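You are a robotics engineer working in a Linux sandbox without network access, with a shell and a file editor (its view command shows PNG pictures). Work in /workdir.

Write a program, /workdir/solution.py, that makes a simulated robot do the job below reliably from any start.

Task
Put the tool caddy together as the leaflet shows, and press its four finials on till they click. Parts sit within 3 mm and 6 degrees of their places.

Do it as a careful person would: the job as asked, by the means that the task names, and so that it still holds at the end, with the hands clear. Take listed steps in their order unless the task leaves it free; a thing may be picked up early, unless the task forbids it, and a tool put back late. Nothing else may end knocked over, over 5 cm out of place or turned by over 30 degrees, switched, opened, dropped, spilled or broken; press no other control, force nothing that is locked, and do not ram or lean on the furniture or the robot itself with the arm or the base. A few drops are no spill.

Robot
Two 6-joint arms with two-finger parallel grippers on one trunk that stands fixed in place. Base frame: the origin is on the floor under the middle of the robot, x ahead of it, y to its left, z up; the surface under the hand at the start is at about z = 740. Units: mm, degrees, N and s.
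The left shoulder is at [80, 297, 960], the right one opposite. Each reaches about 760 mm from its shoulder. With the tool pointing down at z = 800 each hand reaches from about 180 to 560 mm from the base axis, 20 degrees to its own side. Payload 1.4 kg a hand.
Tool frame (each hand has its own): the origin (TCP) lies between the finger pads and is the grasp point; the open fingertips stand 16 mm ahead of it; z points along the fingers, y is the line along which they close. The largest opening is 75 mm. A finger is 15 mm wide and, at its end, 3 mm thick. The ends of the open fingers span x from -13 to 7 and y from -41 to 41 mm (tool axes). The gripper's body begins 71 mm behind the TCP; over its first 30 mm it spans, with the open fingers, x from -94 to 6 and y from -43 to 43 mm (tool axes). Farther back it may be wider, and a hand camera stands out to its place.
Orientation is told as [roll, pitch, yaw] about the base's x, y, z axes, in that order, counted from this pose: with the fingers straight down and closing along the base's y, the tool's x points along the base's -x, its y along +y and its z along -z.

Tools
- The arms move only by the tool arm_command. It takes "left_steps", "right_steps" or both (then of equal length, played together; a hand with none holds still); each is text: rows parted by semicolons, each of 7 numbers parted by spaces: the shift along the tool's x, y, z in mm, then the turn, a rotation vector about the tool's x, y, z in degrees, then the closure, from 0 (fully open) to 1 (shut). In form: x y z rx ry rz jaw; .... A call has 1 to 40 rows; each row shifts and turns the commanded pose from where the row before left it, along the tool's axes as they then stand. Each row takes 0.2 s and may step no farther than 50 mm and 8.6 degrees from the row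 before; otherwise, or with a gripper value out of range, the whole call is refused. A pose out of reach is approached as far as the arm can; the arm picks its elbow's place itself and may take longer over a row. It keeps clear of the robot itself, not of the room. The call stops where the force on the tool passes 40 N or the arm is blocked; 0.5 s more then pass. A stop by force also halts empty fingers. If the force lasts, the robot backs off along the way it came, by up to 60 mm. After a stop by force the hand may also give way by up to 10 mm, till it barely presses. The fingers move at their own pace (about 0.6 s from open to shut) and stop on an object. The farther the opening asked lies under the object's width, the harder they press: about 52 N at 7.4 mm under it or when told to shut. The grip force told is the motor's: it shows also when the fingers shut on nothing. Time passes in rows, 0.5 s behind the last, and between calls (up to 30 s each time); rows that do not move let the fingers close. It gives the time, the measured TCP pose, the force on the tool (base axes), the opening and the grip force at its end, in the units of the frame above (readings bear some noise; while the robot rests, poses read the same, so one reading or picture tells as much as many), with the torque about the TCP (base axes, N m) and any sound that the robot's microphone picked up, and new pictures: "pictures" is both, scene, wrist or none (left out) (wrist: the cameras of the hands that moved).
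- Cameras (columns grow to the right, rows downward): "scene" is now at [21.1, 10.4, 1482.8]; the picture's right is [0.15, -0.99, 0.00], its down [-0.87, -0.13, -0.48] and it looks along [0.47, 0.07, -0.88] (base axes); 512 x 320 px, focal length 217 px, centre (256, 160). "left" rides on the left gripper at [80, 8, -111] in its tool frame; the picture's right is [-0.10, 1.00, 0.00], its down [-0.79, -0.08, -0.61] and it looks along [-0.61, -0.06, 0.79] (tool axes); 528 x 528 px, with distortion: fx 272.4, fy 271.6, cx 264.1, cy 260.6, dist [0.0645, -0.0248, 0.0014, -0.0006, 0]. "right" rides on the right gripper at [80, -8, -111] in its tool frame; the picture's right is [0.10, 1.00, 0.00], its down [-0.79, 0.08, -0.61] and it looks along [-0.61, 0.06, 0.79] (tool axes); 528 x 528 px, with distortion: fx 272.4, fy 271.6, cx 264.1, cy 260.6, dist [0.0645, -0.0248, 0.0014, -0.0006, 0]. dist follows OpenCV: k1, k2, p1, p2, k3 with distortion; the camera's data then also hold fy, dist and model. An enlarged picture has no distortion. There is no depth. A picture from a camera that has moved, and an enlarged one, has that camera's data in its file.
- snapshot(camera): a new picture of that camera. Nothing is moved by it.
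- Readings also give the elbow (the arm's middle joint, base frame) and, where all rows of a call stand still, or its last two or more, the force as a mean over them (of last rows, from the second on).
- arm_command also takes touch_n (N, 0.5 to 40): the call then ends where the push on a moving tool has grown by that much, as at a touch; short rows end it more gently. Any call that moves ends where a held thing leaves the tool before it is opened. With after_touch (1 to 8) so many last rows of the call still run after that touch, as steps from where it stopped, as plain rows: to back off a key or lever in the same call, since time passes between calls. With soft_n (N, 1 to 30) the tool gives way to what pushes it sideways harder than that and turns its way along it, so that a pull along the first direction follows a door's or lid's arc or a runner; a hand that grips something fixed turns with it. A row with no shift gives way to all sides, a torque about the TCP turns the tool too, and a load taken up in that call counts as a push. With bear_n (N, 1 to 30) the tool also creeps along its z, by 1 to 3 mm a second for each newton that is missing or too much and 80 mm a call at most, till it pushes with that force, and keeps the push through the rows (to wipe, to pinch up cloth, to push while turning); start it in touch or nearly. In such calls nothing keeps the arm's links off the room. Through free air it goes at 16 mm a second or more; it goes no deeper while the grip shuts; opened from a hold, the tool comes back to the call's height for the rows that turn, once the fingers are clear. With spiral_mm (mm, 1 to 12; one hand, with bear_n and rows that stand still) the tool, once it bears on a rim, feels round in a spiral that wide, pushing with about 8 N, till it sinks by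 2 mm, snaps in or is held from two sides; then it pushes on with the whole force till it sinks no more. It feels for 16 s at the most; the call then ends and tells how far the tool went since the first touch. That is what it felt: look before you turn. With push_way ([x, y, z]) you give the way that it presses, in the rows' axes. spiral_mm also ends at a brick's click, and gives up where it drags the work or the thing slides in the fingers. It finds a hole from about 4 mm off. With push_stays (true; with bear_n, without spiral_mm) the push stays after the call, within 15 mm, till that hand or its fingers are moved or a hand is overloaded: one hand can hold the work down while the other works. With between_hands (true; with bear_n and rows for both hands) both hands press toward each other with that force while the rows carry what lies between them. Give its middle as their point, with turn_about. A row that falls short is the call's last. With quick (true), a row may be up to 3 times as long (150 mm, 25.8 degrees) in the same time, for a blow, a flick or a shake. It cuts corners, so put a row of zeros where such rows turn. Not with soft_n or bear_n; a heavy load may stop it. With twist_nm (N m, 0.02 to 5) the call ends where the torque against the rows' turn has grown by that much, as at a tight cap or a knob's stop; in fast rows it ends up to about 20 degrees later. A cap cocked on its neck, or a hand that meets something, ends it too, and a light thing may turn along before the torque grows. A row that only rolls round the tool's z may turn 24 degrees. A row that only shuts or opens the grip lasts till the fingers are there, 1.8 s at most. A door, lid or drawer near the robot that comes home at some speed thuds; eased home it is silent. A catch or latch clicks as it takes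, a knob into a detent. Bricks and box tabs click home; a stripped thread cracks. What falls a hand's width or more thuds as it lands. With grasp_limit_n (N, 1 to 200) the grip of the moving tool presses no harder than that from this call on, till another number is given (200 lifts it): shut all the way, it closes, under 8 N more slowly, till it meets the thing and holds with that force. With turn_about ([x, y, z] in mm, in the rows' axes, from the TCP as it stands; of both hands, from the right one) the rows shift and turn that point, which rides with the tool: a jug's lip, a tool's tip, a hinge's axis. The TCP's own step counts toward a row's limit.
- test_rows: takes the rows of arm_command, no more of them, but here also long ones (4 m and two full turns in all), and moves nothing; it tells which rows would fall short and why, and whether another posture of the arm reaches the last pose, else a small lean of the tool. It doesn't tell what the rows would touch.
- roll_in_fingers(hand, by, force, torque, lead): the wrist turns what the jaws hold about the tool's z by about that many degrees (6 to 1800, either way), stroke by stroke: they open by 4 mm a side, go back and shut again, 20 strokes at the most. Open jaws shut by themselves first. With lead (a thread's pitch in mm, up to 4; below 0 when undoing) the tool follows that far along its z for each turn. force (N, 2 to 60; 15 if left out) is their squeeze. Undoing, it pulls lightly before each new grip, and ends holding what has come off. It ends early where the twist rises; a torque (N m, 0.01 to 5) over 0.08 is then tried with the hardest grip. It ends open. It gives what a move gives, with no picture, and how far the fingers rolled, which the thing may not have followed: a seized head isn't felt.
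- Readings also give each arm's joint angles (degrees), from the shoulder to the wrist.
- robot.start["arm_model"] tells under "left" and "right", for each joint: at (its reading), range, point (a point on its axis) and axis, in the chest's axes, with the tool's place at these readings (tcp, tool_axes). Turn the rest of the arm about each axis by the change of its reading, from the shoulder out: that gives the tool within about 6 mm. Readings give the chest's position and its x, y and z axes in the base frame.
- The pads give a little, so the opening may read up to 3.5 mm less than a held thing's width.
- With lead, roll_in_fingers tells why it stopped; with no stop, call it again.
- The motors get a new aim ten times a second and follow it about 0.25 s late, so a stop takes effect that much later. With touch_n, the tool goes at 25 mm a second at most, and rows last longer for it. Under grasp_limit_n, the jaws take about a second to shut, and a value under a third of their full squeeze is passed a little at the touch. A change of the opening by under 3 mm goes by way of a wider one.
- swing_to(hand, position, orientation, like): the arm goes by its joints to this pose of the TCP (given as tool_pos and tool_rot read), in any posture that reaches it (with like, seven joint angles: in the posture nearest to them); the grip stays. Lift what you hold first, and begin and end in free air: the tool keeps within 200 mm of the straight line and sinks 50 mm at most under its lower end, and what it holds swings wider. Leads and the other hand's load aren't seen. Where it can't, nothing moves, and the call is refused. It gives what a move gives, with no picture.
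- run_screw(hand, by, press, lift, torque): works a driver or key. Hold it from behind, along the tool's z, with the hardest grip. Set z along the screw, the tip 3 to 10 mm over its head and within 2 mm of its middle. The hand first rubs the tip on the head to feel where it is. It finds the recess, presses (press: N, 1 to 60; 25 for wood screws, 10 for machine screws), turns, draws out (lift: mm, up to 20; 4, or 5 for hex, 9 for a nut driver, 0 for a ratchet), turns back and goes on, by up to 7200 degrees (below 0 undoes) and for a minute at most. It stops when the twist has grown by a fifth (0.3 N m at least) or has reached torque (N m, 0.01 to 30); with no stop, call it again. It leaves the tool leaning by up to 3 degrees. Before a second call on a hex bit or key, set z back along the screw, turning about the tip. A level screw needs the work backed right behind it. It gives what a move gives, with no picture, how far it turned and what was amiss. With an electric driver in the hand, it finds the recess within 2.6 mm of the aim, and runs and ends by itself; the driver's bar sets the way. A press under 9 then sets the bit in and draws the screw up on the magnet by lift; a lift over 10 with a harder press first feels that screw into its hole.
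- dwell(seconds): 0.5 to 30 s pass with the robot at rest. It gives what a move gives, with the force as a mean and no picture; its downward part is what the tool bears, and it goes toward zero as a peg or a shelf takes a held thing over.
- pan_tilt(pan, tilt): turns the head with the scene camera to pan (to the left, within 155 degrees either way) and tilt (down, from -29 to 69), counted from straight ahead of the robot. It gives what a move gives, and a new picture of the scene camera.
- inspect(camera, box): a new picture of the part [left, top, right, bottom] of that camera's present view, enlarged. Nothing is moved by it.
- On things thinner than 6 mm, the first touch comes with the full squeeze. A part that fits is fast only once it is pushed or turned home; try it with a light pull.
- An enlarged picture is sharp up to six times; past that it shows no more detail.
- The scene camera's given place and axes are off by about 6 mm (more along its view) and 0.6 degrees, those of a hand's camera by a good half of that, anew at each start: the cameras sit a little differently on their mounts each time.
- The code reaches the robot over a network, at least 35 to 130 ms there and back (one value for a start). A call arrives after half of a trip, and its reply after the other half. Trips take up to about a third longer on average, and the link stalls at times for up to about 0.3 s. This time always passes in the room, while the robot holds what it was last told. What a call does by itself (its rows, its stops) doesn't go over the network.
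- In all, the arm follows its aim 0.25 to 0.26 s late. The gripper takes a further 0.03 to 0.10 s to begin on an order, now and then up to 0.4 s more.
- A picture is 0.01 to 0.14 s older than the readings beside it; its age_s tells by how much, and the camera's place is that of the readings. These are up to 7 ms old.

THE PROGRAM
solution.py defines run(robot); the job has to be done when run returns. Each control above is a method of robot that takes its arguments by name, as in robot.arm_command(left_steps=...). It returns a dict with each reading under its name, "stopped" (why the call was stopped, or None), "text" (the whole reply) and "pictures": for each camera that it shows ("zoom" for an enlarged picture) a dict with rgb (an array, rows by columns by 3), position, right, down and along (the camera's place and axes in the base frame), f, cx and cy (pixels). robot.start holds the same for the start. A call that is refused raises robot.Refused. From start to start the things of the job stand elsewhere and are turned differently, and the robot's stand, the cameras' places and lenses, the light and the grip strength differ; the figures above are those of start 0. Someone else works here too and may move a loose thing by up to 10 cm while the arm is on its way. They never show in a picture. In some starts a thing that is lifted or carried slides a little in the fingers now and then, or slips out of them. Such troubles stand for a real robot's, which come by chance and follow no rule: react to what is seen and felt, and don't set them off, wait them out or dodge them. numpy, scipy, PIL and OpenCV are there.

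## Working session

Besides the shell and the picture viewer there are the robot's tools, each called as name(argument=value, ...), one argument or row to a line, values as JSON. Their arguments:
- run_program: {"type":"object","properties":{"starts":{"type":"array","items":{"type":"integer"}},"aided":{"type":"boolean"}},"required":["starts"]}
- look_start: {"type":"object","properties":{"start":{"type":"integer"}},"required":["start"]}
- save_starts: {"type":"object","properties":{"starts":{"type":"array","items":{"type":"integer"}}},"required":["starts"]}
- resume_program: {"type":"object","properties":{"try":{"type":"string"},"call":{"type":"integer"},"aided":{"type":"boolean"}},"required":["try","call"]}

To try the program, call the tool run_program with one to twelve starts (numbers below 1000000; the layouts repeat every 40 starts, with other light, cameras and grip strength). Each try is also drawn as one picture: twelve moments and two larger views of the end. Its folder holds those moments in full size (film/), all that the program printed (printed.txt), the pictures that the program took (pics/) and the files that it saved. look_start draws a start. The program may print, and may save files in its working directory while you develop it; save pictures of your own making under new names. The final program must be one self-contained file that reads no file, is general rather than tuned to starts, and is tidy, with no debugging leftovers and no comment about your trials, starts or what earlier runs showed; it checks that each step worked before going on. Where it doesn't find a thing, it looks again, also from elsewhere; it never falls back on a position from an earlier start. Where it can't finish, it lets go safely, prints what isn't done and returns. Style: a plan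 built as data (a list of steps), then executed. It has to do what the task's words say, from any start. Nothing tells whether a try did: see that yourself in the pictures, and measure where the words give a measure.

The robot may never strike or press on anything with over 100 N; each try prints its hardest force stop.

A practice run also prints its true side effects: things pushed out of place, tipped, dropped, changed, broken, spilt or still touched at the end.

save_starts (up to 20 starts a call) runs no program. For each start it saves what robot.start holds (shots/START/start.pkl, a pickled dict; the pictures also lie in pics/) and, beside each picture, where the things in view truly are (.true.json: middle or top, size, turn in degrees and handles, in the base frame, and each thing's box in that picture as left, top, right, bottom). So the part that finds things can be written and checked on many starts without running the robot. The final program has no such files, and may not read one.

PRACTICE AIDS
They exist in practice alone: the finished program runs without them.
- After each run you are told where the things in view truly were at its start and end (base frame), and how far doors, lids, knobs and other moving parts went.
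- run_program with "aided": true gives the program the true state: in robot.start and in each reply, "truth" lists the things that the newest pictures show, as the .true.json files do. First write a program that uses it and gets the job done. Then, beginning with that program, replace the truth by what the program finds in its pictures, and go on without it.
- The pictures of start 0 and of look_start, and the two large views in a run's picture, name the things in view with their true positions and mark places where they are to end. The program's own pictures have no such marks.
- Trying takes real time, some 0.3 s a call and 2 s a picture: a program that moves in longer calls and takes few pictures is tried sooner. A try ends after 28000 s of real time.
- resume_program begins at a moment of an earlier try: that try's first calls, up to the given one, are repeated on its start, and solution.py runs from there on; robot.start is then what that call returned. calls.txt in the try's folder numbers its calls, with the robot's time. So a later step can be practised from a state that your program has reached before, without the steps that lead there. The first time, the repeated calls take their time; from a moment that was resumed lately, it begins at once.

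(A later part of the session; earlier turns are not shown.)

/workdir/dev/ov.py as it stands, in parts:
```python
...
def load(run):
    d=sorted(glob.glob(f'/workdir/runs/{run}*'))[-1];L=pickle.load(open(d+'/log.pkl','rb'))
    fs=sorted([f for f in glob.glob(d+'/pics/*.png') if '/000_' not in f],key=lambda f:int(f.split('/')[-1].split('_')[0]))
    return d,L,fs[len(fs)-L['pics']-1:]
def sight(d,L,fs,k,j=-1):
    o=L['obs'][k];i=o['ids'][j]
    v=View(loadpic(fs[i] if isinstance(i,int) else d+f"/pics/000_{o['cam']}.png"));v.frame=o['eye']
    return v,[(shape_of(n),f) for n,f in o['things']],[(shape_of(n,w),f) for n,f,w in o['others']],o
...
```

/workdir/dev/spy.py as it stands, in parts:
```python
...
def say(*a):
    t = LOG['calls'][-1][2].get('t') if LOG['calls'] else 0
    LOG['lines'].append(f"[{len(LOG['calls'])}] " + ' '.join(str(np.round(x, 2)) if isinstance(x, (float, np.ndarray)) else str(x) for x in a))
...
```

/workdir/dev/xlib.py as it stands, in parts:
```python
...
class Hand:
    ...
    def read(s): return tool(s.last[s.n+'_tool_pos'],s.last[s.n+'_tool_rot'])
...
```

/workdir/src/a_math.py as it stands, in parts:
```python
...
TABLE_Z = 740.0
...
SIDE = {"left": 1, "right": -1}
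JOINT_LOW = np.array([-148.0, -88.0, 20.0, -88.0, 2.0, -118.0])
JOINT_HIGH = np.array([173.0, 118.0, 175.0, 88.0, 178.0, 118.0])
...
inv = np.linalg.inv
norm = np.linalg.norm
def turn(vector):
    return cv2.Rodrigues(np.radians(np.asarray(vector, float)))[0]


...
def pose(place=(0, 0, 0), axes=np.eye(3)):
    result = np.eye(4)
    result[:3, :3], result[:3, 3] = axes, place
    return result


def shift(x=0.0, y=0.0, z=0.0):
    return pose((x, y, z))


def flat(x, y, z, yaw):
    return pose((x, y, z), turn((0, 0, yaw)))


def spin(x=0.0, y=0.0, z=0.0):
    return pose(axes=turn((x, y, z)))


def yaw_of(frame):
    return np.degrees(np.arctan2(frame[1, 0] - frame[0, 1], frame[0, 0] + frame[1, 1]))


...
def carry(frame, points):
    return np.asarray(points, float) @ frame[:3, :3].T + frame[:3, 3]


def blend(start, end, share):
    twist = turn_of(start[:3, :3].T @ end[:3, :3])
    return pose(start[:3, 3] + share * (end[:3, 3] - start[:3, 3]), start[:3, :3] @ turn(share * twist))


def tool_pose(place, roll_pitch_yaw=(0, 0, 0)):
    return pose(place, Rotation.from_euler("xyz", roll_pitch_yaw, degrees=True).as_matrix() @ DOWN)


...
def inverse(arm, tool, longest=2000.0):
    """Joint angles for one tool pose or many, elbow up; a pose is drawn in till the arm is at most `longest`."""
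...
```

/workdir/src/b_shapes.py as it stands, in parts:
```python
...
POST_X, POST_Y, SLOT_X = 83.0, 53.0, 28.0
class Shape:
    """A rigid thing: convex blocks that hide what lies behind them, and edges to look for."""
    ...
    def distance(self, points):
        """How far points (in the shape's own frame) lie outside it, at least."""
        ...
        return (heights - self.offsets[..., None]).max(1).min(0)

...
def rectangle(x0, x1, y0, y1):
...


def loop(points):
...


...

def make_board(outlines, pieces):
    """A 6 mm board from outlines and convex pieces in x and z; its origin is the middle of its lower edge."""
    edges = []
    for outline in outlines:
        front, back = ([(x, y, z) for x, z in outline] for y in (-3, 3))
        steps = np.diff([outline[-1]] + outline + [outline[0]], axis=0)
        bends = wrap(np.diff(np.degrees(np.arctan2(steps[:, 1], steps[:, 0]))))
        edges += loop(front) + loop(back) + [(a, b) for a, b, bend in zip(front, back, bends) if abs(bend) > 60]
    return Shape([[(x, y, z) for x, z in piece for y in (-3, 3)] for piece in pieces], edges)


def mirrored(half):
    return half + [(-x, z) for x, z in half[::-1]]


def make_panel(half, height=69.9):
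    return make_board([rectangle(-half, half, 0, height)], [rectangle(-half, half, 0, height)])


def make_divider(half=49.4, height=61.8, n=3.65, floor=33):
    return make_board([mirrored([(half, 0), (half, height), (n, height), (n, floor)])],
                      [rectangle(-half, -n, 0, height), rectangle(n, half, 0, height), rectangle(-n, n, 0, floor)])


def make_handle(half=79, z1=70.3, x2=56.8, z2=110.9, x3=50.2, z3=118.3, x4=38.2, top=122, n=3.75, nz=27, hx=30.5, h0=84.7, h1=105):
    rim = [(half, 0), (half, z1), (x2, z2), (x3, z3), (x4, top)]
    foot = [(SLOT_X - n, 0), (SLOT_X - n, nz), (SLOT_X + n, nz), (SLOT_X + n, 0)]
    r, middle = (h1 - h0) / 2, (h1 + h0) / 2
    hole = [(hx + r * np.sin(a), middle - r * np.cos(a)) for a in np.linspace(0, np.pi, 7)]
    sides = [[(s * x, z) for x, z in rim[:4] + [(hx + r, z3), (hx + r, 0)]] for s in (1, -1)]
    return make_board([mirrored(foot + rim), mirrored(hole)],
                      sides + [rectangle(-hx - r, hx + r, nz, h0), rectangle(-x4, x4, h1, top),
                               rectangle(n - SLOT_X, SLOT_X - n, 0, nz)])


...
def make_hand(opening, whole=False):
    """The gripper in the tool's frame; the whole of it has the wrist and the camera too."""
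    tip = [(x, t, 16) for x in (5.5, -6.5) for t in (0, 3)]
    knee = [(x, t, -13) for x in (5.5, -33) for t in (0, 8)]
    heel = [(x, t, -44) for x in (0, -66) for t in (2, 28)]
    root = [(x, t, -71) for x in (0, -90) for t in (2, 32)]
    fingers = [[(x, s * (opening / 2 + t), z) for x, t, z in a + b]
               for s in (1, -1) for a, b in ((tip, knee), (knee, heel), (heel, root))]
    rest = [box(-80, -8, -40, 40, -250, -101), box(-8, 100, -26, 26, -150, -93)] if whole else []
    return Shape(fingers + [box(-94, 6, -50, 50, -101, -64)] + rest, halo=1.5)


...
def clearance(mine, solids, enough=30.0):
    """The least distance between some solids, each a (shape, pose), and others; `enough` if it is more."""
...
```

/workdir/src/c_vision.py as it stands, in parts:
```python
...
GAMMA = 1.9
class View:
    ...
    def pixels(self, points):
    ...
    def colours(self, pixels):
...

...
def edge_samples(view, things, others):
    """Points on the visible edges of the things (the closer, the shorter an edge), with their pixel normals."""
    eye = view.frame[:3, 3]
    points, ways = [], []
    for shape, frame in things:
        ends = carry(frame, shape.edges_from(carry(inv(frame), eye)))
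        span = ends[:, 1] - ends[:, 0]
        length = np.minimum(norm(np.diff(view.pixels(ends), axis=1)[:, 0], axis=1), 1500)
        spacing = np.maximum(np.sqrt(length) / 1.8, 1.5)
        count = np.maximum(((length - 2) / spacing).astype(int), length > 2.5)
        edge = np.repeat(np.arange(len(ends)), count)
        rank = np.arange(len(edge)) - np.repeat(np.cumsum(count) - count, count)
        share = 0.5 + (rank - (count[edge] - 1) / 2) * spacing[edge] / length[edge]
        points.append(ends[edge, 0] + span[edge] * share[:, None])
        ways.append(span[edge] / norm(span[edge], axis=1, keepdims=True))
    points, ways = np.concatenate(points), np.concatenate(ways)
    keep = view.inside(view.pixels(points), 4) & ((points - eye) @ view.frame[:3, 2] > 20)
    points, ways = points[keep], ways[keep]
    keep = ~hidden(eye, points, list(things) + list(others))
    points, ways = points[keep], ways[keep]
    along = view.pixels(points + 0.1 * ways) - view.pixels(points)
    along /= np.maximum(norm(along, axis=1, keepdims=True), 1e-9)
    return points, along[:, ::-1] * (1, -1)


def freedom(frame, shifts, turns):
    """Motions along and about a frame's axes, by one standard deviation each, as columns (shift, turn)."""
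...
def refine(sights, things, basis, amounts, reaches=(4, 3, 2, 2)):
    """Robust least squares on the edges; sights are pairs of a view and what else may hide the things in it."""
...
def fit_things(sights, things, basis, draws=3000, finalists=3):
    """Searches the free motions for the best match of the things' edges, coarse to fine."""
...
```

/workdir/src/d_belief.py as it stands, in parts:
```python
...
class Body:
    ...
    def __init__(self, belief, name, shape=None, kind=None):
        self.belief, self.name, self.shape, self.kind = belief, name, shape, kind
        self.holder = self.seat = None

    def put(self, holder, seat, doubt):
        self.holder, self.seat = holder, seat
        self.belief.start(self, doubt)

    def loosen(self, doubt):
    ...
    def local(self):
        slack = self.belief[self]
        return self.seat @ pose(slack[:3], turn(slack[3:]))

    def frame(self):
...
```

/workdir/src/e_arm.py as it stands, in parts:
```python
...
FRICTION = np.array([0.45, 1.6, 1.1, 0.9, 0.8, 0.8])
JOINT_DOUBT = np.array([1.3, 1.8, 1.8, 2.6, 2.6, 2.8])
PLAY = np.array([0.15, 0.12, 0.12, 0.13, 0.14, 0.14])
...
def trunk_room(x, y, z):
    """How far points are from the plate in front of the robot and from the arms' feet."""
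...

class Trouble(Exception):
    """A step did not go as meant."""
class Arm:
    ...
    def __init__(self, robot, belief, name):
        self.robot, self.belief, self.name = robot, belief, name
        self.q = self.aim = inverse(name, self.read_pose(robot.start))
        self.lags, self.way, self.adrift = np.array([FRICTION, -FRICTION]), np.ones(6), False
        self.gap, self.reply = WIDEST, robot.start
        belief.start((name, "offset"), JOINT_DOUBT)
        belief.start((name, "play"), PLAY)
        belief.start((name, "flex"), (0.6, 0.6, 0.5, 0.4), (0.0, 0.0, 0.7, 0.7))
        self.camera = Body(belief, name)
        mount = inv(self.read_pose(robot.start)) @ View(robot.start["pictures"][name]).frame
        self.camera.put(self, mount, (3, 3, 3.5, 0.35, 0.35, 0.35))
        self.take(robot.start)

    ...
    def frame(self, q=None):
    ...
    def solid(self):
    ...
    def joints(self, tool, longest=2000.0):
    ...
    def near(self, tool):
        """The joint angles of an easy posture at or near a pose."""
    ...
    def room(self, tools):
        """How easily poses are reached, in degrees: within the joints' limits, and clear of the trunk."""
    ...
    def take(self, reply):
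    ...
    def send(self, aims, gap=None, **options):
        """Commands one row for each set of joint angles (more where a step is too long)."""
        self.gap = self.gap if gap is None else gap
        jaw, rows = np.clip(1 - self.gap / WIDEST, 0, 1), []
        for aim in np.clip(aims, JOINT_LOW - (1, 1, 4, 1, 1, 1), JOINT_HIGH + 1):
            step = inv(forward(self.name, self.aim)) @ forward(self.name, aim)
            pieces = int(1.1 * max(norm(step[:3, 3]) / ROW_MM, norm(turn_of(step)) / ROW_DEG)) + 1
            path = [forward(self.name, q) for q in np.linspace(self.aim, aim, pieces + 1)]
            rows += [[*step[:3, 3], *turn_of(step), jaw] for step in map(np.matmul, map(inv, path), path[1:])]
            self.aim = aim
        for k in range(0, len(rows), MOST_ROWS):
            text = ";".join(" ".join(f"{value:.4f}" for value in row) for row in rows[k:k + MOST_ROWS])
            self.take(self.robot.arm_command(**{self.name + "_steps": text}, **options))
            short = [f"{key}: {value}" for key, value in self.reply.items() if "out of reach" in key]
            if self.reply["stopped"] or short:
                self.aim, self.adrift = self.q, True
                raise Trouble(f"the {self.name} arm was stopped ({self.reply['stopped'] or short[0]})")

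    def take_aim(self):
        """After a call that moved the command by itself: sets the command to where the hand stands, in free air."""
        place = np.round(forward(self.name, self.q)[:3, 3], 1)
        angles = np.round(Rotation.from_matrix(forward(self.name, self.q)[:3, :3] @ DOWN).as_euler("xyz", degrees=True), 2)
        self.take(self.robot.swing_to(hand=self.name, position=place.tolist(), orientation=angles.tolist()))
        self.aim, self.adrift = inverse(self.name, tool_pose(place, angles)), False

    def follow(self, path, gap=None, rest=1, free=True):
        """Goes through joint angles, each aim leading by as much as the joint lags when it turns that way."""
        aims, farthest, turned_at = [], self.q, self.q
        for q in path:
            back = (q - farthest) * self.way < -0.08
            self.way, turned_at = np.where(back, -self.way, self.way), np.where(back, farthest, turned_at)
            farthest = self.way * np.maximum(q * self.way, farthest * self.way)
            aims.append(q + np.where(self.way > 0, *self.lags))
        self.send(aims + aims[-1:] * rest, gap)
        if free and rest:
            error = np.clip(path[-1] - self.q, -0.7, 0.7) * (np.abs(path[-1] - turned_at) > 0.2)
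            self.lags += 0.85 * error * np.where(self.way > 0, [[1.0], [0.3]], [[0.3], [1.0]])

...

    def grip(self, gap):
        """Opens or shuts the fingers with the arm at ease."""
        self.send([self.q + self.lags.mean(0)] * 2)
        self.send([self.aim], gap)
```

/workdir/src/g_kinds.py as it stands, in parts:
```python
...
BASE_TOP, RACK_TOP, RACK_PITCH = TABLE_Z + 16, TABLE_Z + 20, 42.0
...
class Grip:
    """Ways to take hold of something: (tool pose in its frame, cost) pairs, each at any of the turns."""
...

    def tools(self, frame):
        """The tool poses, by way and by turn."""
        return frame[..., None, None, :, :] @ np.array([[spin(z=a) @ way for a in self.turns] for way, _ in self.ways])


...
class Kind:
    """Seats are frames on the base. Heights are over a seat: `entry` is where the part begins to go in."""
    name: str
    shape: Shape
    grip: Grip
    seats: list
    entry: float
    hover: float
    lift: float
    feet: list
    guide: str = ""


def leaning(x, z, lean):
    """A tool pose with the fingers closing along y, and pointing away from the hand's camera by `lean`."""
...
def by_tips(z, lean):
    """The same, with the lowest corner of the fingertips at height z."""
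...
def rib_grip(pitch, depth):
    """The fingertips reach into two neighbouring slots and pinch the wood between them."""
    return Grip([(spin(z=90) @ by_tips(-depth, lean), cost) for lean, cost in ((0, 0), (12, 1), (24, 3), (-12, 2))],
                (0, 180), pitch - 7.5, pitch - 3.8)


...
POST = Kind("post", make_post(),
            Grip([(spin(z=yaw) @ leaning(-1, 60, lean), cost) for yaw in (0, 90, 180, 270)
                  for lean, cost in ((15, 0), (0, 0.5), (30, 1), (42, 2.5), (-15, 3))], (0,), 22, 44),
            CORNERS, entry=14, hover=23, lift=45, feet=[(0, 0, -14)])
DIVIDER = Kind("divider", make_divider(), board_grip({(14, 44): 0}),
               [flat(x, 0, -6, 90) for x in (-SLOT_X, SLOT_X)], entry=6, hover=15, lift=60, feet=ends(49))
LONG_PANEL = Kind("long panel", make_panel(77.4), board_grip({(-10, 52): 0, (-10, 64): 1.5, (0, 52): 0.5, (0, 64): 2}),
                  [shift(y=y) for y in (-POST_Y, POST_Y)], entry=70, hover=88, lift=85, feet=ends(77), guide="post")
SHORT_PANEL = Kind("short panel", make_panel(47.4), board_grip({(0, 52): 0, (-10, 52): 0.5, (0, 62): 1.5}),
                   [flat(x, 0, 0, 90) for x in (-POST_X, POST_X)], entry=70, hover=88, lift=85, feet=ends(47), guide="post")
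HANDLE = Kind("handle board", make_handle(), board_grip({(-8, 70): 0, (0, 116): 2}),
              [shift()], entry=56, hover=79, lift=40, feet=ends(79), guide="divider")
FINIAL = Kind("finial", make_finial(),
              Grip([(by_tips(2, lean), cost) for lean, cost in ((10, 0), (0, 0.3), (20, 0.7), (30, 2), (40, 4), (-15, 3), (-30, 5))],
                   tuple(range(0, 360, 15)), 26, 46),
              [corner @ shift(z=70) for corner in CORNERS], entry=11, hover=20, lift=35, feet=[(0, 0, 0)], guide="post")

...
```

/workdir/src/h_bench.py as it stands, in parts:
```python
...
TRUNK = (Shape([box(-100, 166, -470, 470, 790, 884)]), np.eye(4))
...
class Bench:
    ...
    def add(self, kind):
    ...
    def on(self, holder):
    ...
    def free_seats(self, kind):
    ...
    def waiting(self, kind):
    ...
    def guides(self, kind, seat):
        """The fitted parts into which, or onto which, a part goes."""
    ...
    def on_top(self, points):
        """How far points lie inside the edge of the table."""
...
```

View /workdir/pics/m.png

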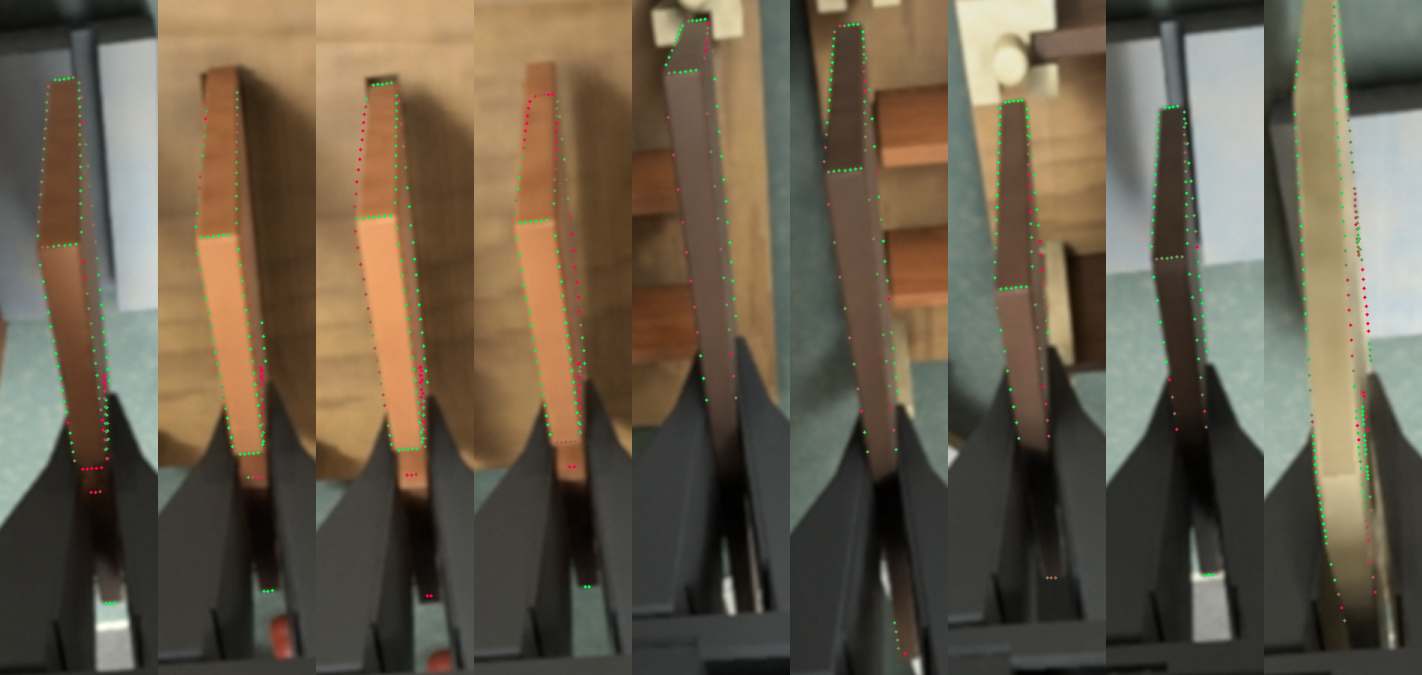

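```bash
cd /workdir/dev; cat > t12.py <<'E'
from ov import *
d,L,fs=load('016_start18');ims=[]
for k in (143,147,168,172):
    v,th,oth,o=sight(d,L,fs,k,0);hand=[f for n,f,w in o['others'] if n in SIDE][0]
    eye=carry(inv(hand),v.frame[:3,3])
    # rays in the tool's mid plane
    ang=np.arange(0,75,.05);pts=np.c_[eye[0]-np.sin(np.radians(ang))/np.cos(np.radians(ang))*(np.interp(ang,[0,12,20,75],[150,150,95,90])),0*ang,eye[2]+np.interp(ang,[0,12,20,75],[150,150,95,90])]
    c=v.colours(v.pixels(carry(hand,pts))[:,None])[:,0]**(1/GAMMA);g=norm(np.gradient(cv2.GaussianBlur(c,(1,0),0,sigmaY=2),axis=0),axis=1)*1000
    pk=[i for i in range(3,len(g)-3) if g[i]==g[i-3:i+4].max() and g[i]>2.5]
    print(k,eye,[(round(float(ang[i]),1),int(g[i])) for i in pk])
    for P in (inv(leaning(14,44,12)),):
        p=carry(P,[(-49.4,0,0),(-49.4,0,61.8),(-3.65,0,61.8),(3.65,0,61.8),(49.4,0,61.8)])-eye
        print('  nominal',np.degrees(np.arctan2(-p[:,0],p[:,2])))
E
python t12.py
```

```text
143 [  81.46    7.7  -116.67] [(0.5, 18), (0.9, 18), (1.8, 24), (2.4, 13), (3.2, 67), (5.0, 48), (5.8, 3), (6.7, 2), (7.5, 5), (7.9, 3), (9.2, 4), (14.6, 2), (16.9, 45), (17.7, 5), (18.2, 5), (19.2, 3), (20.0, 5), (20.9, 3), (21.8, 3), (22.5, 4), (23.4, 5), (24.6, 3), (26.0, 2), (28.0, 4), (34.1, 3), (35.3, 4), (35.7, 4), (36.6, 8), (37.4, 3), (37.7, 3), (38.5, 8), (38.8, 8), (39.5, 6), (40.5, 2), (44.8, 8), (45.7, 17), (47.3, 6), (48.1, 4), (48.6, 3), (49.4, 102), (51.1, 64), (51.8, 83), (52.7, 6), (53.6, 6), (54.2, 3), (54.6, 5), (55.3, 112), (57.9, 14), (58.9, 23), (60.8, 6), (61.7, 2), (62.6, 28), (64.8, 5), (67.0, 3), (67.6, 9), (68.5, 8), (69.0, 2), (70.1, 9), (71.1, 5), (72.3, 10), (72.8, 14), (74.2, 10)]
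  nominal [ 4.02 15.05 35.39 37.7  48.33]
147 [  81.59    6.91 -116.82] [(1.2, 6), (2.1, 18), (3.1, 10), (3.8, 14), (5.0, 62), (6.0, 13), (6.8, 3), (7.2, 8), (7.6, 8), (8.1, 11), (9.2, 5), (10.1, 4), (10.7, 5), (11.8, 2), (14.3, 3), (17.1, 58), (17.7, 9), (23.2, 4), (26.8, 2), (30.0, 4), (31.7, 2), (33.7, 2), (34.5, 5), (35.7, 3), (36.6, 40), (39.8, 52), (40.8, 9), (45.9, 2), (46.6, 4), (47.5, 6), (48.2, 8), (49.4, 76), (50.1, 6), (51.3, 12), (52.0, 15), (54.1, 14), (55.1, 16), (57.9, 22), (58.9, 67), (61.2, 12), (61.8, 7), (62.6, 56), (64.7, 59), (66.2, 2), (67.5, 7), (67.9, 9), (68.5, 67), (69.4, 4), (70.0, 7), (70.2, 7), (71.5, 61), (72.9, 78), (74.4, 12)]
  nominal [ 4.07 15.11 35.4  37.7  48.32]
168 [  81.54    6.82 -116.93] [(0.3, 8), (1.2, 41), (2.2, 63), (3.2, 9), (4.8, 28), (5.9, 4), (6.8, 4), (7.9, 2), (9.2, 2), (12.3, 4), (13.2, 3), (14.2, 2), (16.3, 59), (17.2, 3), (17.7, 5), (18.8, 2), (19.6, 5), (20.4, 3), (21.0, 4), (21.6, 3), (22.2, 4), (22.7, 2), (23.2, 2), (23.7, 3), (24.2, 4), (24.7, 4), (26.0, 5), (26.7, 5), (27.7, 4), (28.4, 5), (34.3, 2), (35.6, 6), (36.1, 8), (39.0, 9), (40.1, 3), (42.2, 3), (45.8, 15), (47.4, 5), (48.0, 3), (49.2, 118), (49.9, 6), (50.4, 3), (51.6, 66), (52.2, 86), (53.7, 8), (55.3, 104), (57.9, 17), (58.9, 24), (59.8, 3), (60.8, 6), (61.2, 3), (62.6, 31), (64.7, 10), (67.2, 6), (67.8, 7), (68.4, 9), (69.0, 2), (69.9, 9), (70.2, 9), (70.7, 4), (71.2, 4), (72.2, 7), (72.8, 13), (74.3, 11), (74.8, 4)]
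  nominal [ 4.04 15.06 35.35 37.65 48.28]
172 [  81.53    6.91 -116.95] [(0.4, 4), (1.1, 24), (2.3, 12), (3.6, 6), (4.8, 54), (5.4, 7), (6.8, 10), (7.9, 4), (8.7, 3), (9.2, 7), (11.0, 5), (11.4, 7), (11.8, 7), (13.4, 3), (13.8, 3), (14.1, 3), (14.7, 5), (16.0, 51), (16.6, 15), (17.2, 4), (17.7, 4), (18.4, 3), (18.8, 3), (23.0, 2), (25.6, 4), (27.8, 2), (31.4, 3), (33.2, 4), (34.5, 6), (35.1, 2), (36.0, 34), (37.6, 10), (39.4, 85), (43.5, 3), (45.7, 3), (46.3, 3), (46.8, 4), (47.6, 7), (49.1, 78), (50.2, 4), (50.8, 3), (51.8, 4), (53.1, 3), (53.4, 4), (53.9, 4), (54.5, 9), (55.2, 40), (57.8, 22), (58.9, 77), (61.1, 18), (61.7, 6), (62.6, 62), (64.6, 48), (67.7, 10), (68.5, 59), (70.2, 10), (71.5, 48), (72.1, 12), (72.8, 71), (74.3, 14)]
  nominal [ 4.04 15.05 35.33 37.64 48.27]
```

```bash
cd /workdir; python - <<'E'
p='src/b_shapes.py';s=open(p).read()
a=s.index('def make_board');b=s.index('def mirrored')
s=s[:a]+'''def make_board(outline, pieces, hole=()):
    """A 6 mm board from its outline and convex pieces in x and z; its origin is the middle of its lower edge."""
    edges = [edge for line in (outline, hole) for y in (-3, 3) for edge in loop([(x, y, z) for x, z in line])]
    edges += [((x, -3, z), (x, 3, z)) for x, z in outline]
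    return Shape([[(x, y, z) for x, z in piece for y in (-3, 3)] for piece in pieces], edges)


'''+s[b:]
s=s.replace("make_board([rectangle(-half, half, 0, height)], [","make_board(rectangle(-half, half, 0, height), [")
a=s.index('def make_divider');b=s.index('def make_handle')
s=s[:a]+'''def make_divider(half=49.4, height=61.8, n=3.65, floor=33, c=1.5):
    side = [(half, 0), (half, height), (n + c, height), (n, height - c)]
    sides = [[(s * x, z) for x, z in side + [(n, 0)]] for s in (1, -1)]
    return make_board(mirrored(side + [(n, floor)]), sides + [rectangle(-n, n, 0, floor)])


'''+s[b:]
s=s.replace('''    return make_board([mirrored(foot + rim), mirrored(hole)],
                      sides + [rectangle(-hx - r, hx + r, nz, h0), rectangle(-x4, x4, h1, top),
                               rectangle(n - SLOT_X, SLOT_X - n, 0, nz)])''','''    middles = [rectangle(-hx - r, hx + r, nz, h0), rectangle(-x4, x4, h1, top), rectangle(n - SLOT_X, SLOT_X - n, 0, nz)]
    return make_board(mirrored(foot + rim), sides + middles, mirrored(hole))''')
open(p,'w').write(s)
E
cd dev; cat > t10.py <<'E'
# wide refits of held boards from the nominal grip
from ov import *
d,L,fs=load('016_start18');seen=set();t0=time.time()
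G=[(143,160,(14,44,12)),(168,186,(14,44,12)),(197,210,(-10,52,0)),(225,246,(-10,64,12)),(259,285,(0,52,12)),(299,322,(0,52,12)),(335,360,(-8,70,12))]
for a,b,g in G:
  out=[];name=L['obs'][a]['things'][0][0]
  for k in range(a,b+1):
    o=L['obs'][k];key=tuple(o['ids'])
    if key in seen or o['things'][0][0]!=name or len(o['things'])>1: continue
    seen.add(key);hand=[f for n,f,w in o['others'] if n in SIDE][0];sights=[]
    for j in range(len(o['ids'])):
        v,th,oth,_=sight(d,L,fs,k,j);sights.append((v,oth))
    P=hand@inv(leaning(*g));
    if P[:3,0]@th[0][1][:3,0]<0: print('flip')
    f=fit_things(sights,[(th[0][0],P)],freedom(hand,(3.5,.3,3.5),(.3,5,.3)),2500);E=inv(f.motion@P)@hand
    half=th[0][0].corners[:,0].max();foot=carry(leaning(*g)@inv(E),(-half,0,0))+(half,0,0)
    out.append(f"{len(sights)}|{f.score:.2f} {foot[0]:.1f},{foot[2]:.1f},{np.degrees(np.arctan2(E[0,2],-E[2,2]))-g[2]:.1f};")
  print(name[:7],*out)
print(time.time()-t0)
E
python t10.py
```

```text
divider 1|0.60 1.7,2.7,0.1; 1|0.58 1.8,2.4,-0.4; 2|0.62 1.4,3.1,0.3; 2|0.60 4.8,-3.0,-4.0; 2|0.57 3.7,-2.4,-3.3; 2|0.57 3.7,-2.4,-3.3; 2|0.55 4.3,-2.8,-3.6; 2|0.56 4.5,-3.0,-3.8;
divider 1|0.62 1.3,2.1,-0.1; 1|0.60 1.3,2.0,-0.5; 2|0.54 1.3,1.7,-0.5; 2|0.53 3.1,0.5,-1.6; 2|0.60 1.2,1.9,-0.5; 2|0.56 -1.8,1.7,2.4; 2|0.53 1.2,1.9,-0.5; 2|0.55 4.5,-0.5,-2.3;
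long pa 1|0.69 0.1,0.8,0.1; 1|0.64 0.1,0.4,-0.1; 2|0.65 0.2,-1.4,0.1; 2|0.59 0.4,-1.6,-0.0; 2|0.60 9.9,-9.8,-6.9;
long pa 1|0.67 0.5,0.1,0.3; 2|0.69 0.5,-0.1,0.2; 2|0.67 0.5,-0.1,0.2; 2|0.68 0.5,-0.0,0.2; 2|0.66 0.9,1.9,-0.8; 2|0.60 3.9,-4.3,-3.0;
short p 1|0.69 1.5,2.4,-0.2; 1|0.72 1.6,1.9,-0.5; 2|0.72 2.4,-0.0,0.0; 2|0.75 2.4,0.0,0.0; 2|0.79 2.4,0.1,-0.0; 2|0.75 2.4,0.0,0.0; 2|0.72 2.6,0.1,-0.2;
short p 1|0.77 2.6,-7.0,-3.4; 1|0.72 2.7,-7.3,-3.9; 2|0.74 3.4,-9.4,-3.5; 2|0.74 3.4,-9.4,-3.5; 2|0.74 3.4,-9.4,-3.5; 2|0.73 3.3,-9.1,-3.5; 2|0.68 3.7,-7.9,-4.0;
handle  1|0.58 0.3,-0.4,0.6; 1|0.68 -0.4,2.9,3.4; 2|0.67 0.9,-3.7,1.6; 2|0.67 0.9,-3.7,1.7; 2|0.67 1.0,-4.2,1.4; 2|0.69 1.2,-2.0,0.9;
60.782443046569824
```

```bash
cd /workdir; sed -i 's|spacing = np.maximum(np.sqrt(length) / 1.8, 1.5)|spacing = np.maximum(length ** 0.8 / 6, 1.0)|' src/c_vision.py; sed -i 's/halo=1.5)/halo=0.8)/' src/b_shapes.py; cd dev; python t10.py
```

```text
divider 1|0.55 1.7,2.7,0.1; 1|0.58 1.8,2.4,-0.4; 2|0.59 1.3,3.2,0.3; 2|0.58 4.8,-3.0,-4.0; 2|0.56 3.7,-2.4,-3.3; 2|0.56 3.7,-2.4,-3.3; 2|0.54 3.8,-2.5,-3.4; 2|0.56 8.6,-5.8,-6.2;
divider 1|0.56 1.3,2.1,-0.1; 1|0.61 1.2,1.9,-0.5; 2|0.55 1.3,1.8,-0.5; 2|0.54 1.2,2.0,-0.5; 2|0.59 1.2,2.0,-0.5; 2|0.56 -2.8,5.2,1.6; 2|0.54 1.2,2.0,-0.5; 2|0.59 2.4,1.1,-1.2;
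long pa 1|0.71 0.1,0.6,0.1; 1|0.67 0.1,-0.2,-0.1; 2|0.64 0.2,-1.5,0.1; 2|0.56 0.3,-1.6,-0.0; 2|0.58 10.9,-8.2,-7.8;
long pa 1|0.66 0.5,-0.0,0.3; 2|0.66 0.5,0.0,0.2; 2|0.56 -1.9,-1.7,2.7; 2|0.68 0.5,0.1,0.2; 2|0.65 0.8,2.1,-0.7; 2|0.65 1.7,0.4,-1.2;
short p 1|0.70 1.5,2.4,-0.2; 1|0.75 1.6,2.0,-0.5; 2|0.73 2.4,0.1,0.0; 2|0.74 2.3,0.3,-0.1; 2|0.77 2.4,0.1,-0.0; 2|0.73 2.4,0.1,-0.0; 2|0.70 2.9,0.9,-1.0;
short p 1|0.80 2.6,-7.0,-3.4; 1|0.75 2.7,-7.3,-3.9; 2|0.72 2.5,-6.9,-3.9; 2|0.72 2.6,-7.1,-3.9; 2|0.72 2.5,-6.9,-4.0; 2|0.71 2.5,-6.9,-4.0; 2|0.65 5.3,-7.0,-6.2;
handle  1|0.56 0.3,-0.5,0.6; 1|0.63 -1.5,8.3,6.3; 2|0.63 0.4,-1.3,2.0; 2|0.62 0.5,-1.6,1.7; 2|0.62 0.5,-1.7,1.8; 2|0.64 0.6,0.1,2.0;
61.331369400024414
```

```bash
cd /workdir/dev; cat > t13.py <<'E'
from ov import *
rs=np.random.default_rng(1)
for run in sys.argv[1:]:
  d,L,fs=load(run);seen=set();t0=time.time();n=0;out=[]
  for k,o in enumerate(L['obs']):
    name=o['things'][0][0];key=(name,tuple(o['ids']))
    if key in seen or name not in('base','post rack','panel rack') or o['cam']=='head': continue
    seen.add(key);n+=1
    if n%5: continue
    sights=[]
    for j in range(len(o['ids'])):
        v,th,oth,_=sight(d,L,fs,k,j);sights.append((v,oth))
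    P=th[0][1];f=refine(sights,th,freedom(P,(1,1,1),(.3,.3,.3)),np.zeros(6),(2,2));w=[]
    for r in (25,50):
        a=rs.uniform(0,6.3);M=shift(r*np.cos(a),r*np.sin(a))
        g=fit_things(sights,[(s,M@T) for s,T in th],freedom(M@P,(6,6,1),(.3,.3,3)),2500);w.append(f"{g.score:.2f}"+('*' if norm((g.motion@M@P-P)[:3,3])<3 else ''))
    out.append(f"{name[:3]}{len(th)} {o['score']:.2f}>{f.score:.2f}/{f.count} ({' '.join(w)});")
  print(*out)
E
python t13.py 016_start18 016_start0
```

```text
bas1 0.79>0.78/350 (0.78* 0.28); bas1 0.80>0.79/350 (0.79* 0.30); bas1 0.81>0.80/362 (0.80* 0.21); bas1 0.80>0.80/348 (0.80* 0.22); bas1 0.81>0.81/359 (0.81* 0.22); pos4 0.81>0.72/890 (0.72* 0.22); bas2 0.82>0.71/206 (0.72* 0.23); bas2 0.82>0.70/205 (0.70* 0.28); pos3 0.86>0.82/813 (0.83* 0.64); bas3 0.79>0.76/567 (0.76* 0.18); pos2 0.86>0.72/243 (0.83* 0.83*); bas4 0.85>0.66/195 (0.69* 0.11); pan8 0.70>0.66/579 (0.66* 0.31); bas5 0.71>0.67/1068 (0.67* 0.18); pan7 0.72>0.67/506 (0.68* 0.33); bas6 0.62>0.61/1209 (0.61* 0.14); pan6 0.59>0.55/723 (0.55* 0.20); bas7 0.73>0.65/1085 (0.65* 0.19); bas8 0.61>0.60/1529 (0.60* 0.10); bas9 0.56>0.55/1610 (0.55* 0.15); bas9 0.61>0.62/1424 (0.62* 0.19); bas10 0.55>0.56/1801 (0.59* 0.12); bas10 0.63>0.64/1376 (0.64* 0.15); bas11 0.55>0.55/1805 (0.59* 0.14); bas11 0.49>0.54/1591 (0.54* 0.13);
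bas1 0.86>0.82/366 (0.82* 0.30); bas2 0.77>0.78/827 (0.78* 0.27); bas2 0.90>0.82/229 (0.82* 0.40); bas2 0.88>0.78/231 (0.79* 0.35); bas3 0.71>0.67/758 (0.67* 0.14); bas3 0.86>0.73/221 (0.76* 0.16); bas3 0.83>0.64/324 (0.66* 0.15); bas3 0.81>0.62/431 (0.62* 0.13); bas3 0.74>0.51/540 (0.51* 0.38); pos2 0.78>0.74/448 (0.74* 0.48); bas4 0.75>0.64/742 (0.64* 0.28); pan8 0.70>0.70/587 (0.70* 0.37);
```

```bash
cd /workdir; python - <<'E'
p='src/d_belief.py';s=open(p).read()
s=s.replace('''        self.holder = self.seat = None

    def put(self, holder, seat, doubt):
        self.holder, self.seat = holder, seat
        self.belief.start(self, doubt)
''','''        self.holder = self.seat = None

    def put(self, holder, seat, doubt, pivot=(0, 0, 0)):
        self.holder, self.seat, self.pivot = holder, seat, np.array(pivot)
        self.belief.start(self, doubt)
''').replace('''        slack = self.belief[self]
        return self.seat @ pose(slack[:3], turn(slack[3:]))
''','''        moved, axes = self.belief[self][:3], turn(self.belief[self][3:])
        return self.seat @ pose(moved + self.pivot - axes @ self.pivot, axes)
''')
open(p,'w').write(s)

p='src/e_arm.py';s=open(p).read()
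s=s.replace('''JOINT_DOUBT =''','''STIFFNESS = np.array([1.4, 1.4, 1.4, 0.175, 0.175, 0.175])
JOINT_DOUBT =''')
s=s.replace("self.lags += 0.85 * error","self.lags += 0.55 * error")
s=s.replace('''        self.lags, self.way, self.adrift = np.array([FRICTION, -FRICTION]), np.ones(6), False
''','''        self.lags, self.way = np.array([FRICTION, -FRICTION]), np.ones(6)
''').replace("self.aim, self.adrift = self.q, True","self.aim = self.q").replace("self.aim, self.adrift = inverse(self.name, tool_pose(place, angles)), False","self.aim = inverse(self.name, tool_pose(place, angles))")
s=s.replace('''"""After a call that moved the command by itself: sets the command to where the hand stands, in free air."""''','''"""In free air: sets the command, which drifts and which a stop changes, to where the hand stands."""''')
s=s.replace('''        self.take(self.robot.swing_to(hand=self.name, position=place.tolist(), orientation=angles.tolist()))
        self.aim = inverse(self.name, tool_pose(place, angles))
''','''        with contextlib.suppress(self.robot.Refused):
            self.take(self.robot.swing_to(hand=self.name, position=place.tolist(), orientation=angles.tolist()))
            self.aim = inverse(self.name, tool_pose(place, angles))
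''')
a=s.index('    def grip(self')
s=s[:a]+'''    def rise(self, height, step=12.0):
        """Goes straight up, or as nearly so as the arm reaches."""
        start = self.frame()
        tools = [shift(z=z) @ start for z in np.linspace(0, height, int(height / step) + 2)]
        self.follow([np.clip(self.joints(tool, 513.0), JOINT_LOW + 0.5, JOINT_HIGH - 0.5) for tool in tools], free=False)

    def haul(self, tool_at, length):
        """Drags a load along a way (a pose for each share of it), leading by as much more as the load needs."""
        marks = np.unique(np.minimum(np.r_[0, 8, 16, 26, 40:length + 25:25], length)) / length
        extra = np.zeros(6)
        for a, b in zip(marks, np.r_[marks[1:], 1]):
            self.follow([self.joints(tool_at(share)) + extra for share in np.linspace(a, b, 5)[1:]], rest=0, free=False)
            say('haul', b, self.joints(tool_at(b)) - self.q, (self.frame() - tool_at(b))[:3, 3], self.opening, self.reply[self.name + '_ft_force'])
            extra += 0.7 * (self.joints(tool_at(b)) - self.q)
            if self.opening < 1:
                raise Trouble("the load has slipped from the fingers")

    def push(self, force, point, rows=5):
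        """Bears straight down at a point that rides with the tool; tells whether something clicked."""
        tip = carry(inv(self.frame()), point)
        levers = np.degrees([carry(self.frame(self.q + 0.01 * unit), tip)[2] - point[2] for unit in np.eye(6)]) / 10
        aim = self.q + self.lags.mean(0) - force * levers / STIFFNESS
        self.send(list(np.linspace(self.aim, aim, rows + 1)[1:]) + [aim])
        say('push', force, self.aim - self.q, self.reply[self.name + '_ft_force'], self.reply[self.name + '_ft_torque'], [k + ':' + str(v) for k, v in self.reply.items() if not k.startswith(('left', 'right', 'chest', 'head', 'truth', 'text', 'pictures', 'stopped'))])
        return "click" in self.reply["text"]

    def ease(self):
        """Takes the strain off the joints."""
        self.send(list(np.linspace(self.aim, self.q + self.lags.mean(0), 4)[1:]))

    def grip(self, gap):
        self.send([self.aim], gap)
'''
open(p,'w').write(s)
p='src/a_math.py';s=open(p).read();s='import contextlib\n'+s;open(p,'w').write(s)

p='src/g_kinds.py';s=open(p).read()
s=s.replace('''    return Grip([(spin(z=90) @ by_tips(-depth, lean), cost) for lean, cost in ((0, 0), (12, 1), (24, 3), (-12, 2))],
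                (0, 180), pitch - 7.5, pitch - 3.8)''','''    return Grip([(by_tips(-depth, lean), cost) for lean, cost in ((0, 0), (12, 0.5), (24, 3), (-12, 2))],
                (0, 180), pitch - 7.5, pitch - 3.4)''')
s=s.replace("    hover: float\n","").replace("entry=14, hover=23,","entry=14,").replace("flat(x, 0, -6, 90)","flat(x, 0, -7, 90)").replace("entry=6, hover=15,","entry=7,").replace("entry=70, hover=88,","entry=70,").replace("entry=56, hover=79, lift=40","entry=70, lift=40").replace("entry=11, hover=20,","entry=11,")
s=s.replace('''    def tools(self, frame):
        """The tool poses, by way and by turn."""
        return frame[..., None, None, :, :] @''','''    def __post_init__(self):
        self.costs = np.array([cost for _, cost in self.ways])

    def tools(self, frames):
        """The tool poses, by frame, by way and by turn."""
        return frames[..., None, None, :, :] @''')
s+='''
BASE_RIB, RACK_RIB = rib_grip(2 * SLOT_X, 6.5), rib_grip(RACK_PITCH, 9)
ACROSS_RACK = Grip([(by_tips(-14, lean), cost) for lean, cost in ((0, 0), (15, 0), (30, 2), (-15, 2))], (0, 180), 52, 70)
KINDS = [POST, DIVIDER, LONG_PANEL, SHORT_PANEL, HANDLE, FINIAL]
'''
open(p,'w').write(s)
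E
cat > src/i_choice.py <<'E'
# ----------------------------------------------------------------------------
# Choosing arms, grips and ways
# ----------------------------------------------------------------------------

AMPLE, EASY, SCANT, NEVER = 12.0, 10.0, 1.0, -40.0


@dataclasses.dataclass
class Hold:
    """An arm grips a body in one of the ways of a grip, turned about the upright of a frame on that body."""
    score: float
    arm: Arm
    body: Body
    grip: Grip
    way: int
    frame: np.ndarray

    def tool(self):
        return self.body.frame() @ self.frame @ self.grip.ways[self.way][0]


def rate_ways(arm, grip, frames, motions, solids=None):
    """For each way of gripping at the frames, and moving so from there: its rating at its best turn, and that turn."""
    tools = grip.tools(frames)
    rooms = np.min([arm.room(motion @ tools) for motion in motions], axis=0)
    rates = np.minimum(rooms, AMPLE) + 0.02 * rooms - 0.004 * np.abs(inverse(arm.name, tools)[..., 5])
    if solids is not None:
        hand = make_hand(round(grip.gap), True)
        for way_tools, way_rates in zip(tools, rates):
            best = 0.0
            for k in np.argsort(-way_rates):
                if way_rates[k] > best:
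                    clear = clearance([(hand, way_tools[k])], solids, AMPLE) + 3
                    way_rates[k] = min(way_rates[k], clear + 0.05 * way_rates[k])
                    best = max(best, way_rates[k])
    return np.maximum(rates.max(-1), NEVER), np.take(grip.turns, rates.argmax(-1))


def rate_taking(bench, arm, part, frames, solids=None):
    """The ratings for taking a part; while one of its kind is held, that one keeps its arm and its way."""
    rates, turns = rate_ways(arm, part.kind.grip, frames, (np.eye(4), shift(z=part.kind.lift)), solids)
    if part.holder in bench.arms:
        rates = np.where((part.holder is arm) & (np.arange(rates.shape[-1]) == part.way), AMPLE, NEVER) + 0 * rates
    return rates, turns


def rate_setting(arm, kind, frames, solids=None):
    return rate_ways(arm, kind.grip, frames, (np.eye(4), shift(z=kind.entry + 16)), solids)


def join_rates(grip, taking, setting):
    """From ratings by (arm, part, way) and by (arm, seat, way): the scores by (arm, part, seat, way)."""
    a, b = taking[..., :, None, :], setting[..., None, :, :]
    low = np.minimum(a, b)
    return np.where(low < SCANT, low - 10, low + 0.1 * (np.maximum(a, b) - AMPLE) - grip.costs)


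def pairings(scores):
    """All orders of seats for the parts, and how easy the hardest job of each order is."""
    parts, seats = scores.shape[-3:-1]
    orders = np.array(list(itertools.permutations(range(seats), parts)))
    jobs = scores.max((-4, -1))[..., np.arange(parts), orders]
    return orders, 0.85 * jobs.min(-1) + 0.15 * jobs.mean(-1)


def choose_job(bench, kind):
    """The hold and the seat of the first job in the best pairing of the waiting parts with the free seats."""
    parts, seats, arms = bench.waiting(kind), bench.free_seats(kind), bench.arms
    taking = np.array([[rate_taking(bench, arm, part, part.frame(), bench.solids(part, part.holder)) for part in parts]
                       for arm in arms])
    setting = np.array([[rate_setting(arm, kind, bench.base.frame() @ seat, bench.solids(
        bench.base, *bench.held(), *(bench.guides(kind, seat) if kind is FINIAL else ()))) for seat in seats] for arm in arms])
    scores = join_rates(kind.grip, taking[:, :, 0], setting[:, :, 0])
    orders, eases = pairings(scores)
    i, j = max(enumerate(orders[eases.argmax()]), key=lambda ij: (parts[ij[0]].holder in arms, scores[:, ij[0], ij[1]].max()))
    a, way = np.unravel_index(scores[:, i, j].argmax(), scores[:, i, j].shape)
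    hold = Hold(scores[a, i, j, way], arms[a], parts[i], kind.grip, way, spin(z=taking[a, i, 1, way]))
    return hold, seats[j] @ spin(z=setting[a, j, 1, way])


def choose_hold(bench, grips, motions, solids_for):
    """The best hold of a free hand among some grips, each a (body, frame on it, grip, cost)."""
    holds = []
    for (body, frame, grip, cost), arm in itertools.product(grips, bench.arms):
        if not bench.on(arm):
            rates, turns = rate_ways(arm, grip, body.frame() @ frame, motions, solids_for(body))
            scores = np.where(rates < SCANT, NEVER, rates - grip.costs - cost)
            way = scores.argmax()
            holds.append(Hold(scores[way], arm, body, grip, way, frame @ spin(z=turns[way])))
    return max((hold for hold in holds if hold.score > NEVER), key=lambda hold: hold.score, default=None)


def choose_route(bench, arm, goal, gap):
    """Joint angles, row by row, of the lowest route to a posture that keeps the hand and its load clear."""
    held = bench.on(arm)
    mine = [(make_hand(round(max(gap, arm.opening)), True), np.eye(4))] + [(part.shape, part.local()) for part in held]
    solids = bench.solids(*held) + [other.solid() for other in bench.arms if other is not arm]

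    def clear(tool):
        placed = [(shape, tool @ frame) for shape, frame in mine]
        points = np.concatenate([carry(frame, shape.corners) for shape, frame in placed])
        return min(clearance(placed, solids), trunk_room(*points.T).min() + 15, points[:, 2].min() - TABLE_Z)

    ends_at = arm.frame(), arm.frame(goal)
    ends_clear = [clear(tool) for tool in ends_at]
    best = (-np.inf, None)
    for height, inward in itertools.product((0, 880, 920, 955, 990, 1025), (0, 60)):
        stops = []
        for tool in ends_at:
            way_in = np.array([60, 300 * SIDE[arm.name]]) - tool[:2, 3]
            if height > tool[2, 3] + 10 or inward:
                stops.append(arm.near(shift(*inward * way_in / norm(way_in), max(height - tool[2, 3], 0)) @ tool))
        route, margin = arm.route(*stops, goal), np.inf
        for q in route[1:-1]:
            tool = arm.frame(q)
            needed = min(25, *(at_end + 0.15 * norm(tool[:3, 3] - end[:3, 3]) for end, at_end in zip(ends_at, ends_clear)))
            margin = min(margin, clear(tool) - needed)
            if margin <= best[0]:
                break
        if margin > best[0]:
            best = (margin, route)
        if margin > -3:
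            break
    return best[1]
E
cat > src/j_room.py <<'E'
# ----------------------------------------------------------------------------
# Choosing where to slide the base and the racks, so that the hands reach
# ----------------------------------------------------------------------------

def slides(bench, stand):
    """The motions on offer for a stand, and what each costs; the first is to stay."""
    if stand is bench.base:
        steps = itertools.product(range(-240, 91, 30), range(-150, 151, 30), (0, -30, 30, -60, 60))
    elif stand is bench.panel_rack:
        steps = [(*stand.frame()[:2, 1] * length, 0) for length in range(-270, 271, 15)]
    else:
        steps = itertools.product(range(-120, 121, 30), range(-120, 121, 30), (0,))
    steps = np.array(sorted(steps, key=norm))
    middle = shift(*stand.frame()[:3, 3])
    motions = np.array([middle @ flat(x, y, 0, yaw) @ inv(middle) for x, y, yaw in steps])
    corners = carry(stand.frame(), stand.shape.corners) if stand is bench.base else stand.frame()[None, :3, 3]
    inside = bench.on_top(corners @ motions[:, :3, :3].transpose(0, 2, 1) + motions[:, None, :3, 3]).min(1)
    keep = inside >= min(8 if stand is bench.base else 70, inside[0])
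    return motions[keep], (norm(steps[:, :2], axis=1) / 150 + np.abs(steps[:, 2]) / 60)[keep]


def ease_after(bench, kind, stand, motions):
    """How easy the hardest job of a kind would be after each motion; a rack is taken to follow the base's needs."""
    def taking(arm, part):
        if part.holder is stand:
            return rate_taking(bench, arm, part, motions @ part.frame())[0]
        rates = rate_taking(bench, arm, part, part.frame()[None])[0]
        if part.holder in bench.stands:
            rates = np.maximum(rates, rate_taking(bench, arm, part, slides(bench, part.holder)[0] @ part.frame())[0].max(0) - 3)
        return rates

    base = (motions if stand is bench.base else np.eye(4)[None]) @ bench.base.frame()
    taking = np.moveaxis(np.array([[taking(arm, part) for part in bench.waiting(kind)] for arm in bench.arms]), 2, 0)
    setting = np.array([rate_setting(arm, kind, base[:, None] @ np.array(bench.free_seats(kind)))[0] for arm in bench.arms])
    return np.minimum(pairings(join_rates(kind.grip, taking, np.moveaxis(setting, 1, 0)))[1].max(-1), EASY)


def grips_on(bench, stand):
    """Where a stand can be taken hold of: (body, frame on it, grip, cost)."""
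    parts = bench.on(stand)
    if stand is bench.base:
        own = [(spin(z=90), BASE_RIB)] * all(part.kind is POST for part in parts)
    elif stand is bench.panel_rack:
        own = [(shift(y=y), RACK_RIB) for y in RACK_PITCH * np.arange(-2.5, 3)
               if all(abs(part.seat[1, 3] - y) > RACK_PITCH for part in parts)]
    else:
        own = [(shift(x=x), ACROSS_RACK) for x in (0, -58, 58) if not parts]
    return ([(stand, frame, grip, norm(frame[:3, 3]) / 100) for frame, grip in own]
            + [(part, np.eye(4), part.kind.grip, 4 + norm(part.seat[:2, 3]) / 100) for part in parts if part.kind is not FINIAL])


def slid(stand, motion, share):
    """A stand's motion part of the way."""
    return blend(stand.frame(), motion @ stand.frame(), share) @ inv(stand.frame())


def swept(bench, stand, motion):
    """The solids of a stand and its parts at steps along a motion."""
    count = int(norm((motion @ stand.frame() - stand.frame())[:3, 3]) / 40 + abs(yaw_of(motion)) / 20) + 1
    return [(body.shape, slid(stand, motion, k / count) @ body.frame())
            for k in range(count, 0, -1) for body in (stand, *bench.on(stand))]


def hold_for(bench, stand, motion):
    """A hold by which to slide a stand, if only loose finials are in its way."""
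    mine = [stand, *bench.on(stand)]
    fixed = bench.solids(*mine, *bench.loose(), *bench.held())
    needed = min(18, clearance([body.solid() for body in mine], fixed))
    if clearance(swept(bench, stand, motion), fixed + [TRUNK], needed) < needed:
        return None
    motions = [shift(z=z) @ slid(stand, motion, share) for share, z in ((0, 0), (0, 35), (0.5, 0), (1, 0), (1, 35))]
    at_goal = [(shape, inv(motion) @ frame) for shape, frame in fixed]
    return choose_hold(bench, grips_on(bench, stand), motions, lambda body: bench.solids(body, stand) + at_goal)


def in_the_way(bench, solids):
    return [part for part in bench.loose() if clearance([part.solid()], solids) < 20]


def choose_slide(bench, stand, kind):
    """The motion of a stand that makes the jobs of a kind, and those to come, markedly easier; or None."""
    kinds = [later for later in KINDS[KINDS.index(kind):-1]
             if any(stand in (bench.base, part.holder) for part in bench.waiting(later))]
    urgent = kinds if stand is bench.base else [kind]
    if min((ease_after(bench, other, stand, np.eye(4)[None])[0] for other in urgent), default=EASY) > EASY - 4:
        return None
    motions, costs = slides(bench, stand)
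    eases = np.array([ease_after(bench, other, stand, motions) for other in kinds])
    values = eases[0] + 0.6 * eases.min(0) + 0.2 * eases.mean(0) - costs
    best = (values[0] + 2, None)
    for k in np.argsort(-values)[:60]:
        if values[k] <= best[0]:
            break
        hold = hold_for(bench, stand, motions[k])
        if hold:
            value = values[k] - len(in_the_way(bench, swept(bench, stand, motions[k]))) - max(6 - hold.score, 0) / 3
            best = max(best, (value, motions[k]), key=lambda entry: entry[0])
    say('slide?', stand.name, 'now', eases[:, 0], 'best', eases[:, values.argmax()], values[0], best[0])
    return best[1]


def choose_spot(bench, hold, keep_off):
    """A free place on the table, within easy reach, where a finial that is held so can be set down."""
    spots = np.array(list(itertools.product(range(230, 520, 25), range(-450, 451, 25), [TABLE_Z + 10])), float)
    solids = bench.solids(hold.body) + keep_off
    free = np.min([shape.distance(carry(inv(frame), spots)) for shape, frame in solids] + [bench.on_top(spots) + 20], axis=0)
    frames = np.array([shift(x, y, TABLE_Z) for x, y, _ in spots])
    rates = [rate_setting(arm, FINIAL, frames) for arm in bench.arms]
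    mine = rates[bench.arms.index(hold.arm)][0][:, hold.way]
    values = np.minimum(mine, EASY) + np.max([rate.min(1) for rate, _ in rates], axis=0) / 4 + np.minimum(free, 75) / 6
    for k in np.argsort(-np.where(free > 35, values, -np.inf))[:30]:
        rate, turn_there = rate_setting(hold.arm, FINIAL, frames[k], bench.solids(hold.body))
        if rate[hold.way] > 4:
            return frames[k] @ spin(z=turn_there[hold.way])
    raise Trouble("there is no free place for a finial")
E
git -C /workdir status >/dev/null 2>&1 || echo nogit; mv src/j_hands.py src/k_hands.py
```

```text
nogit
```

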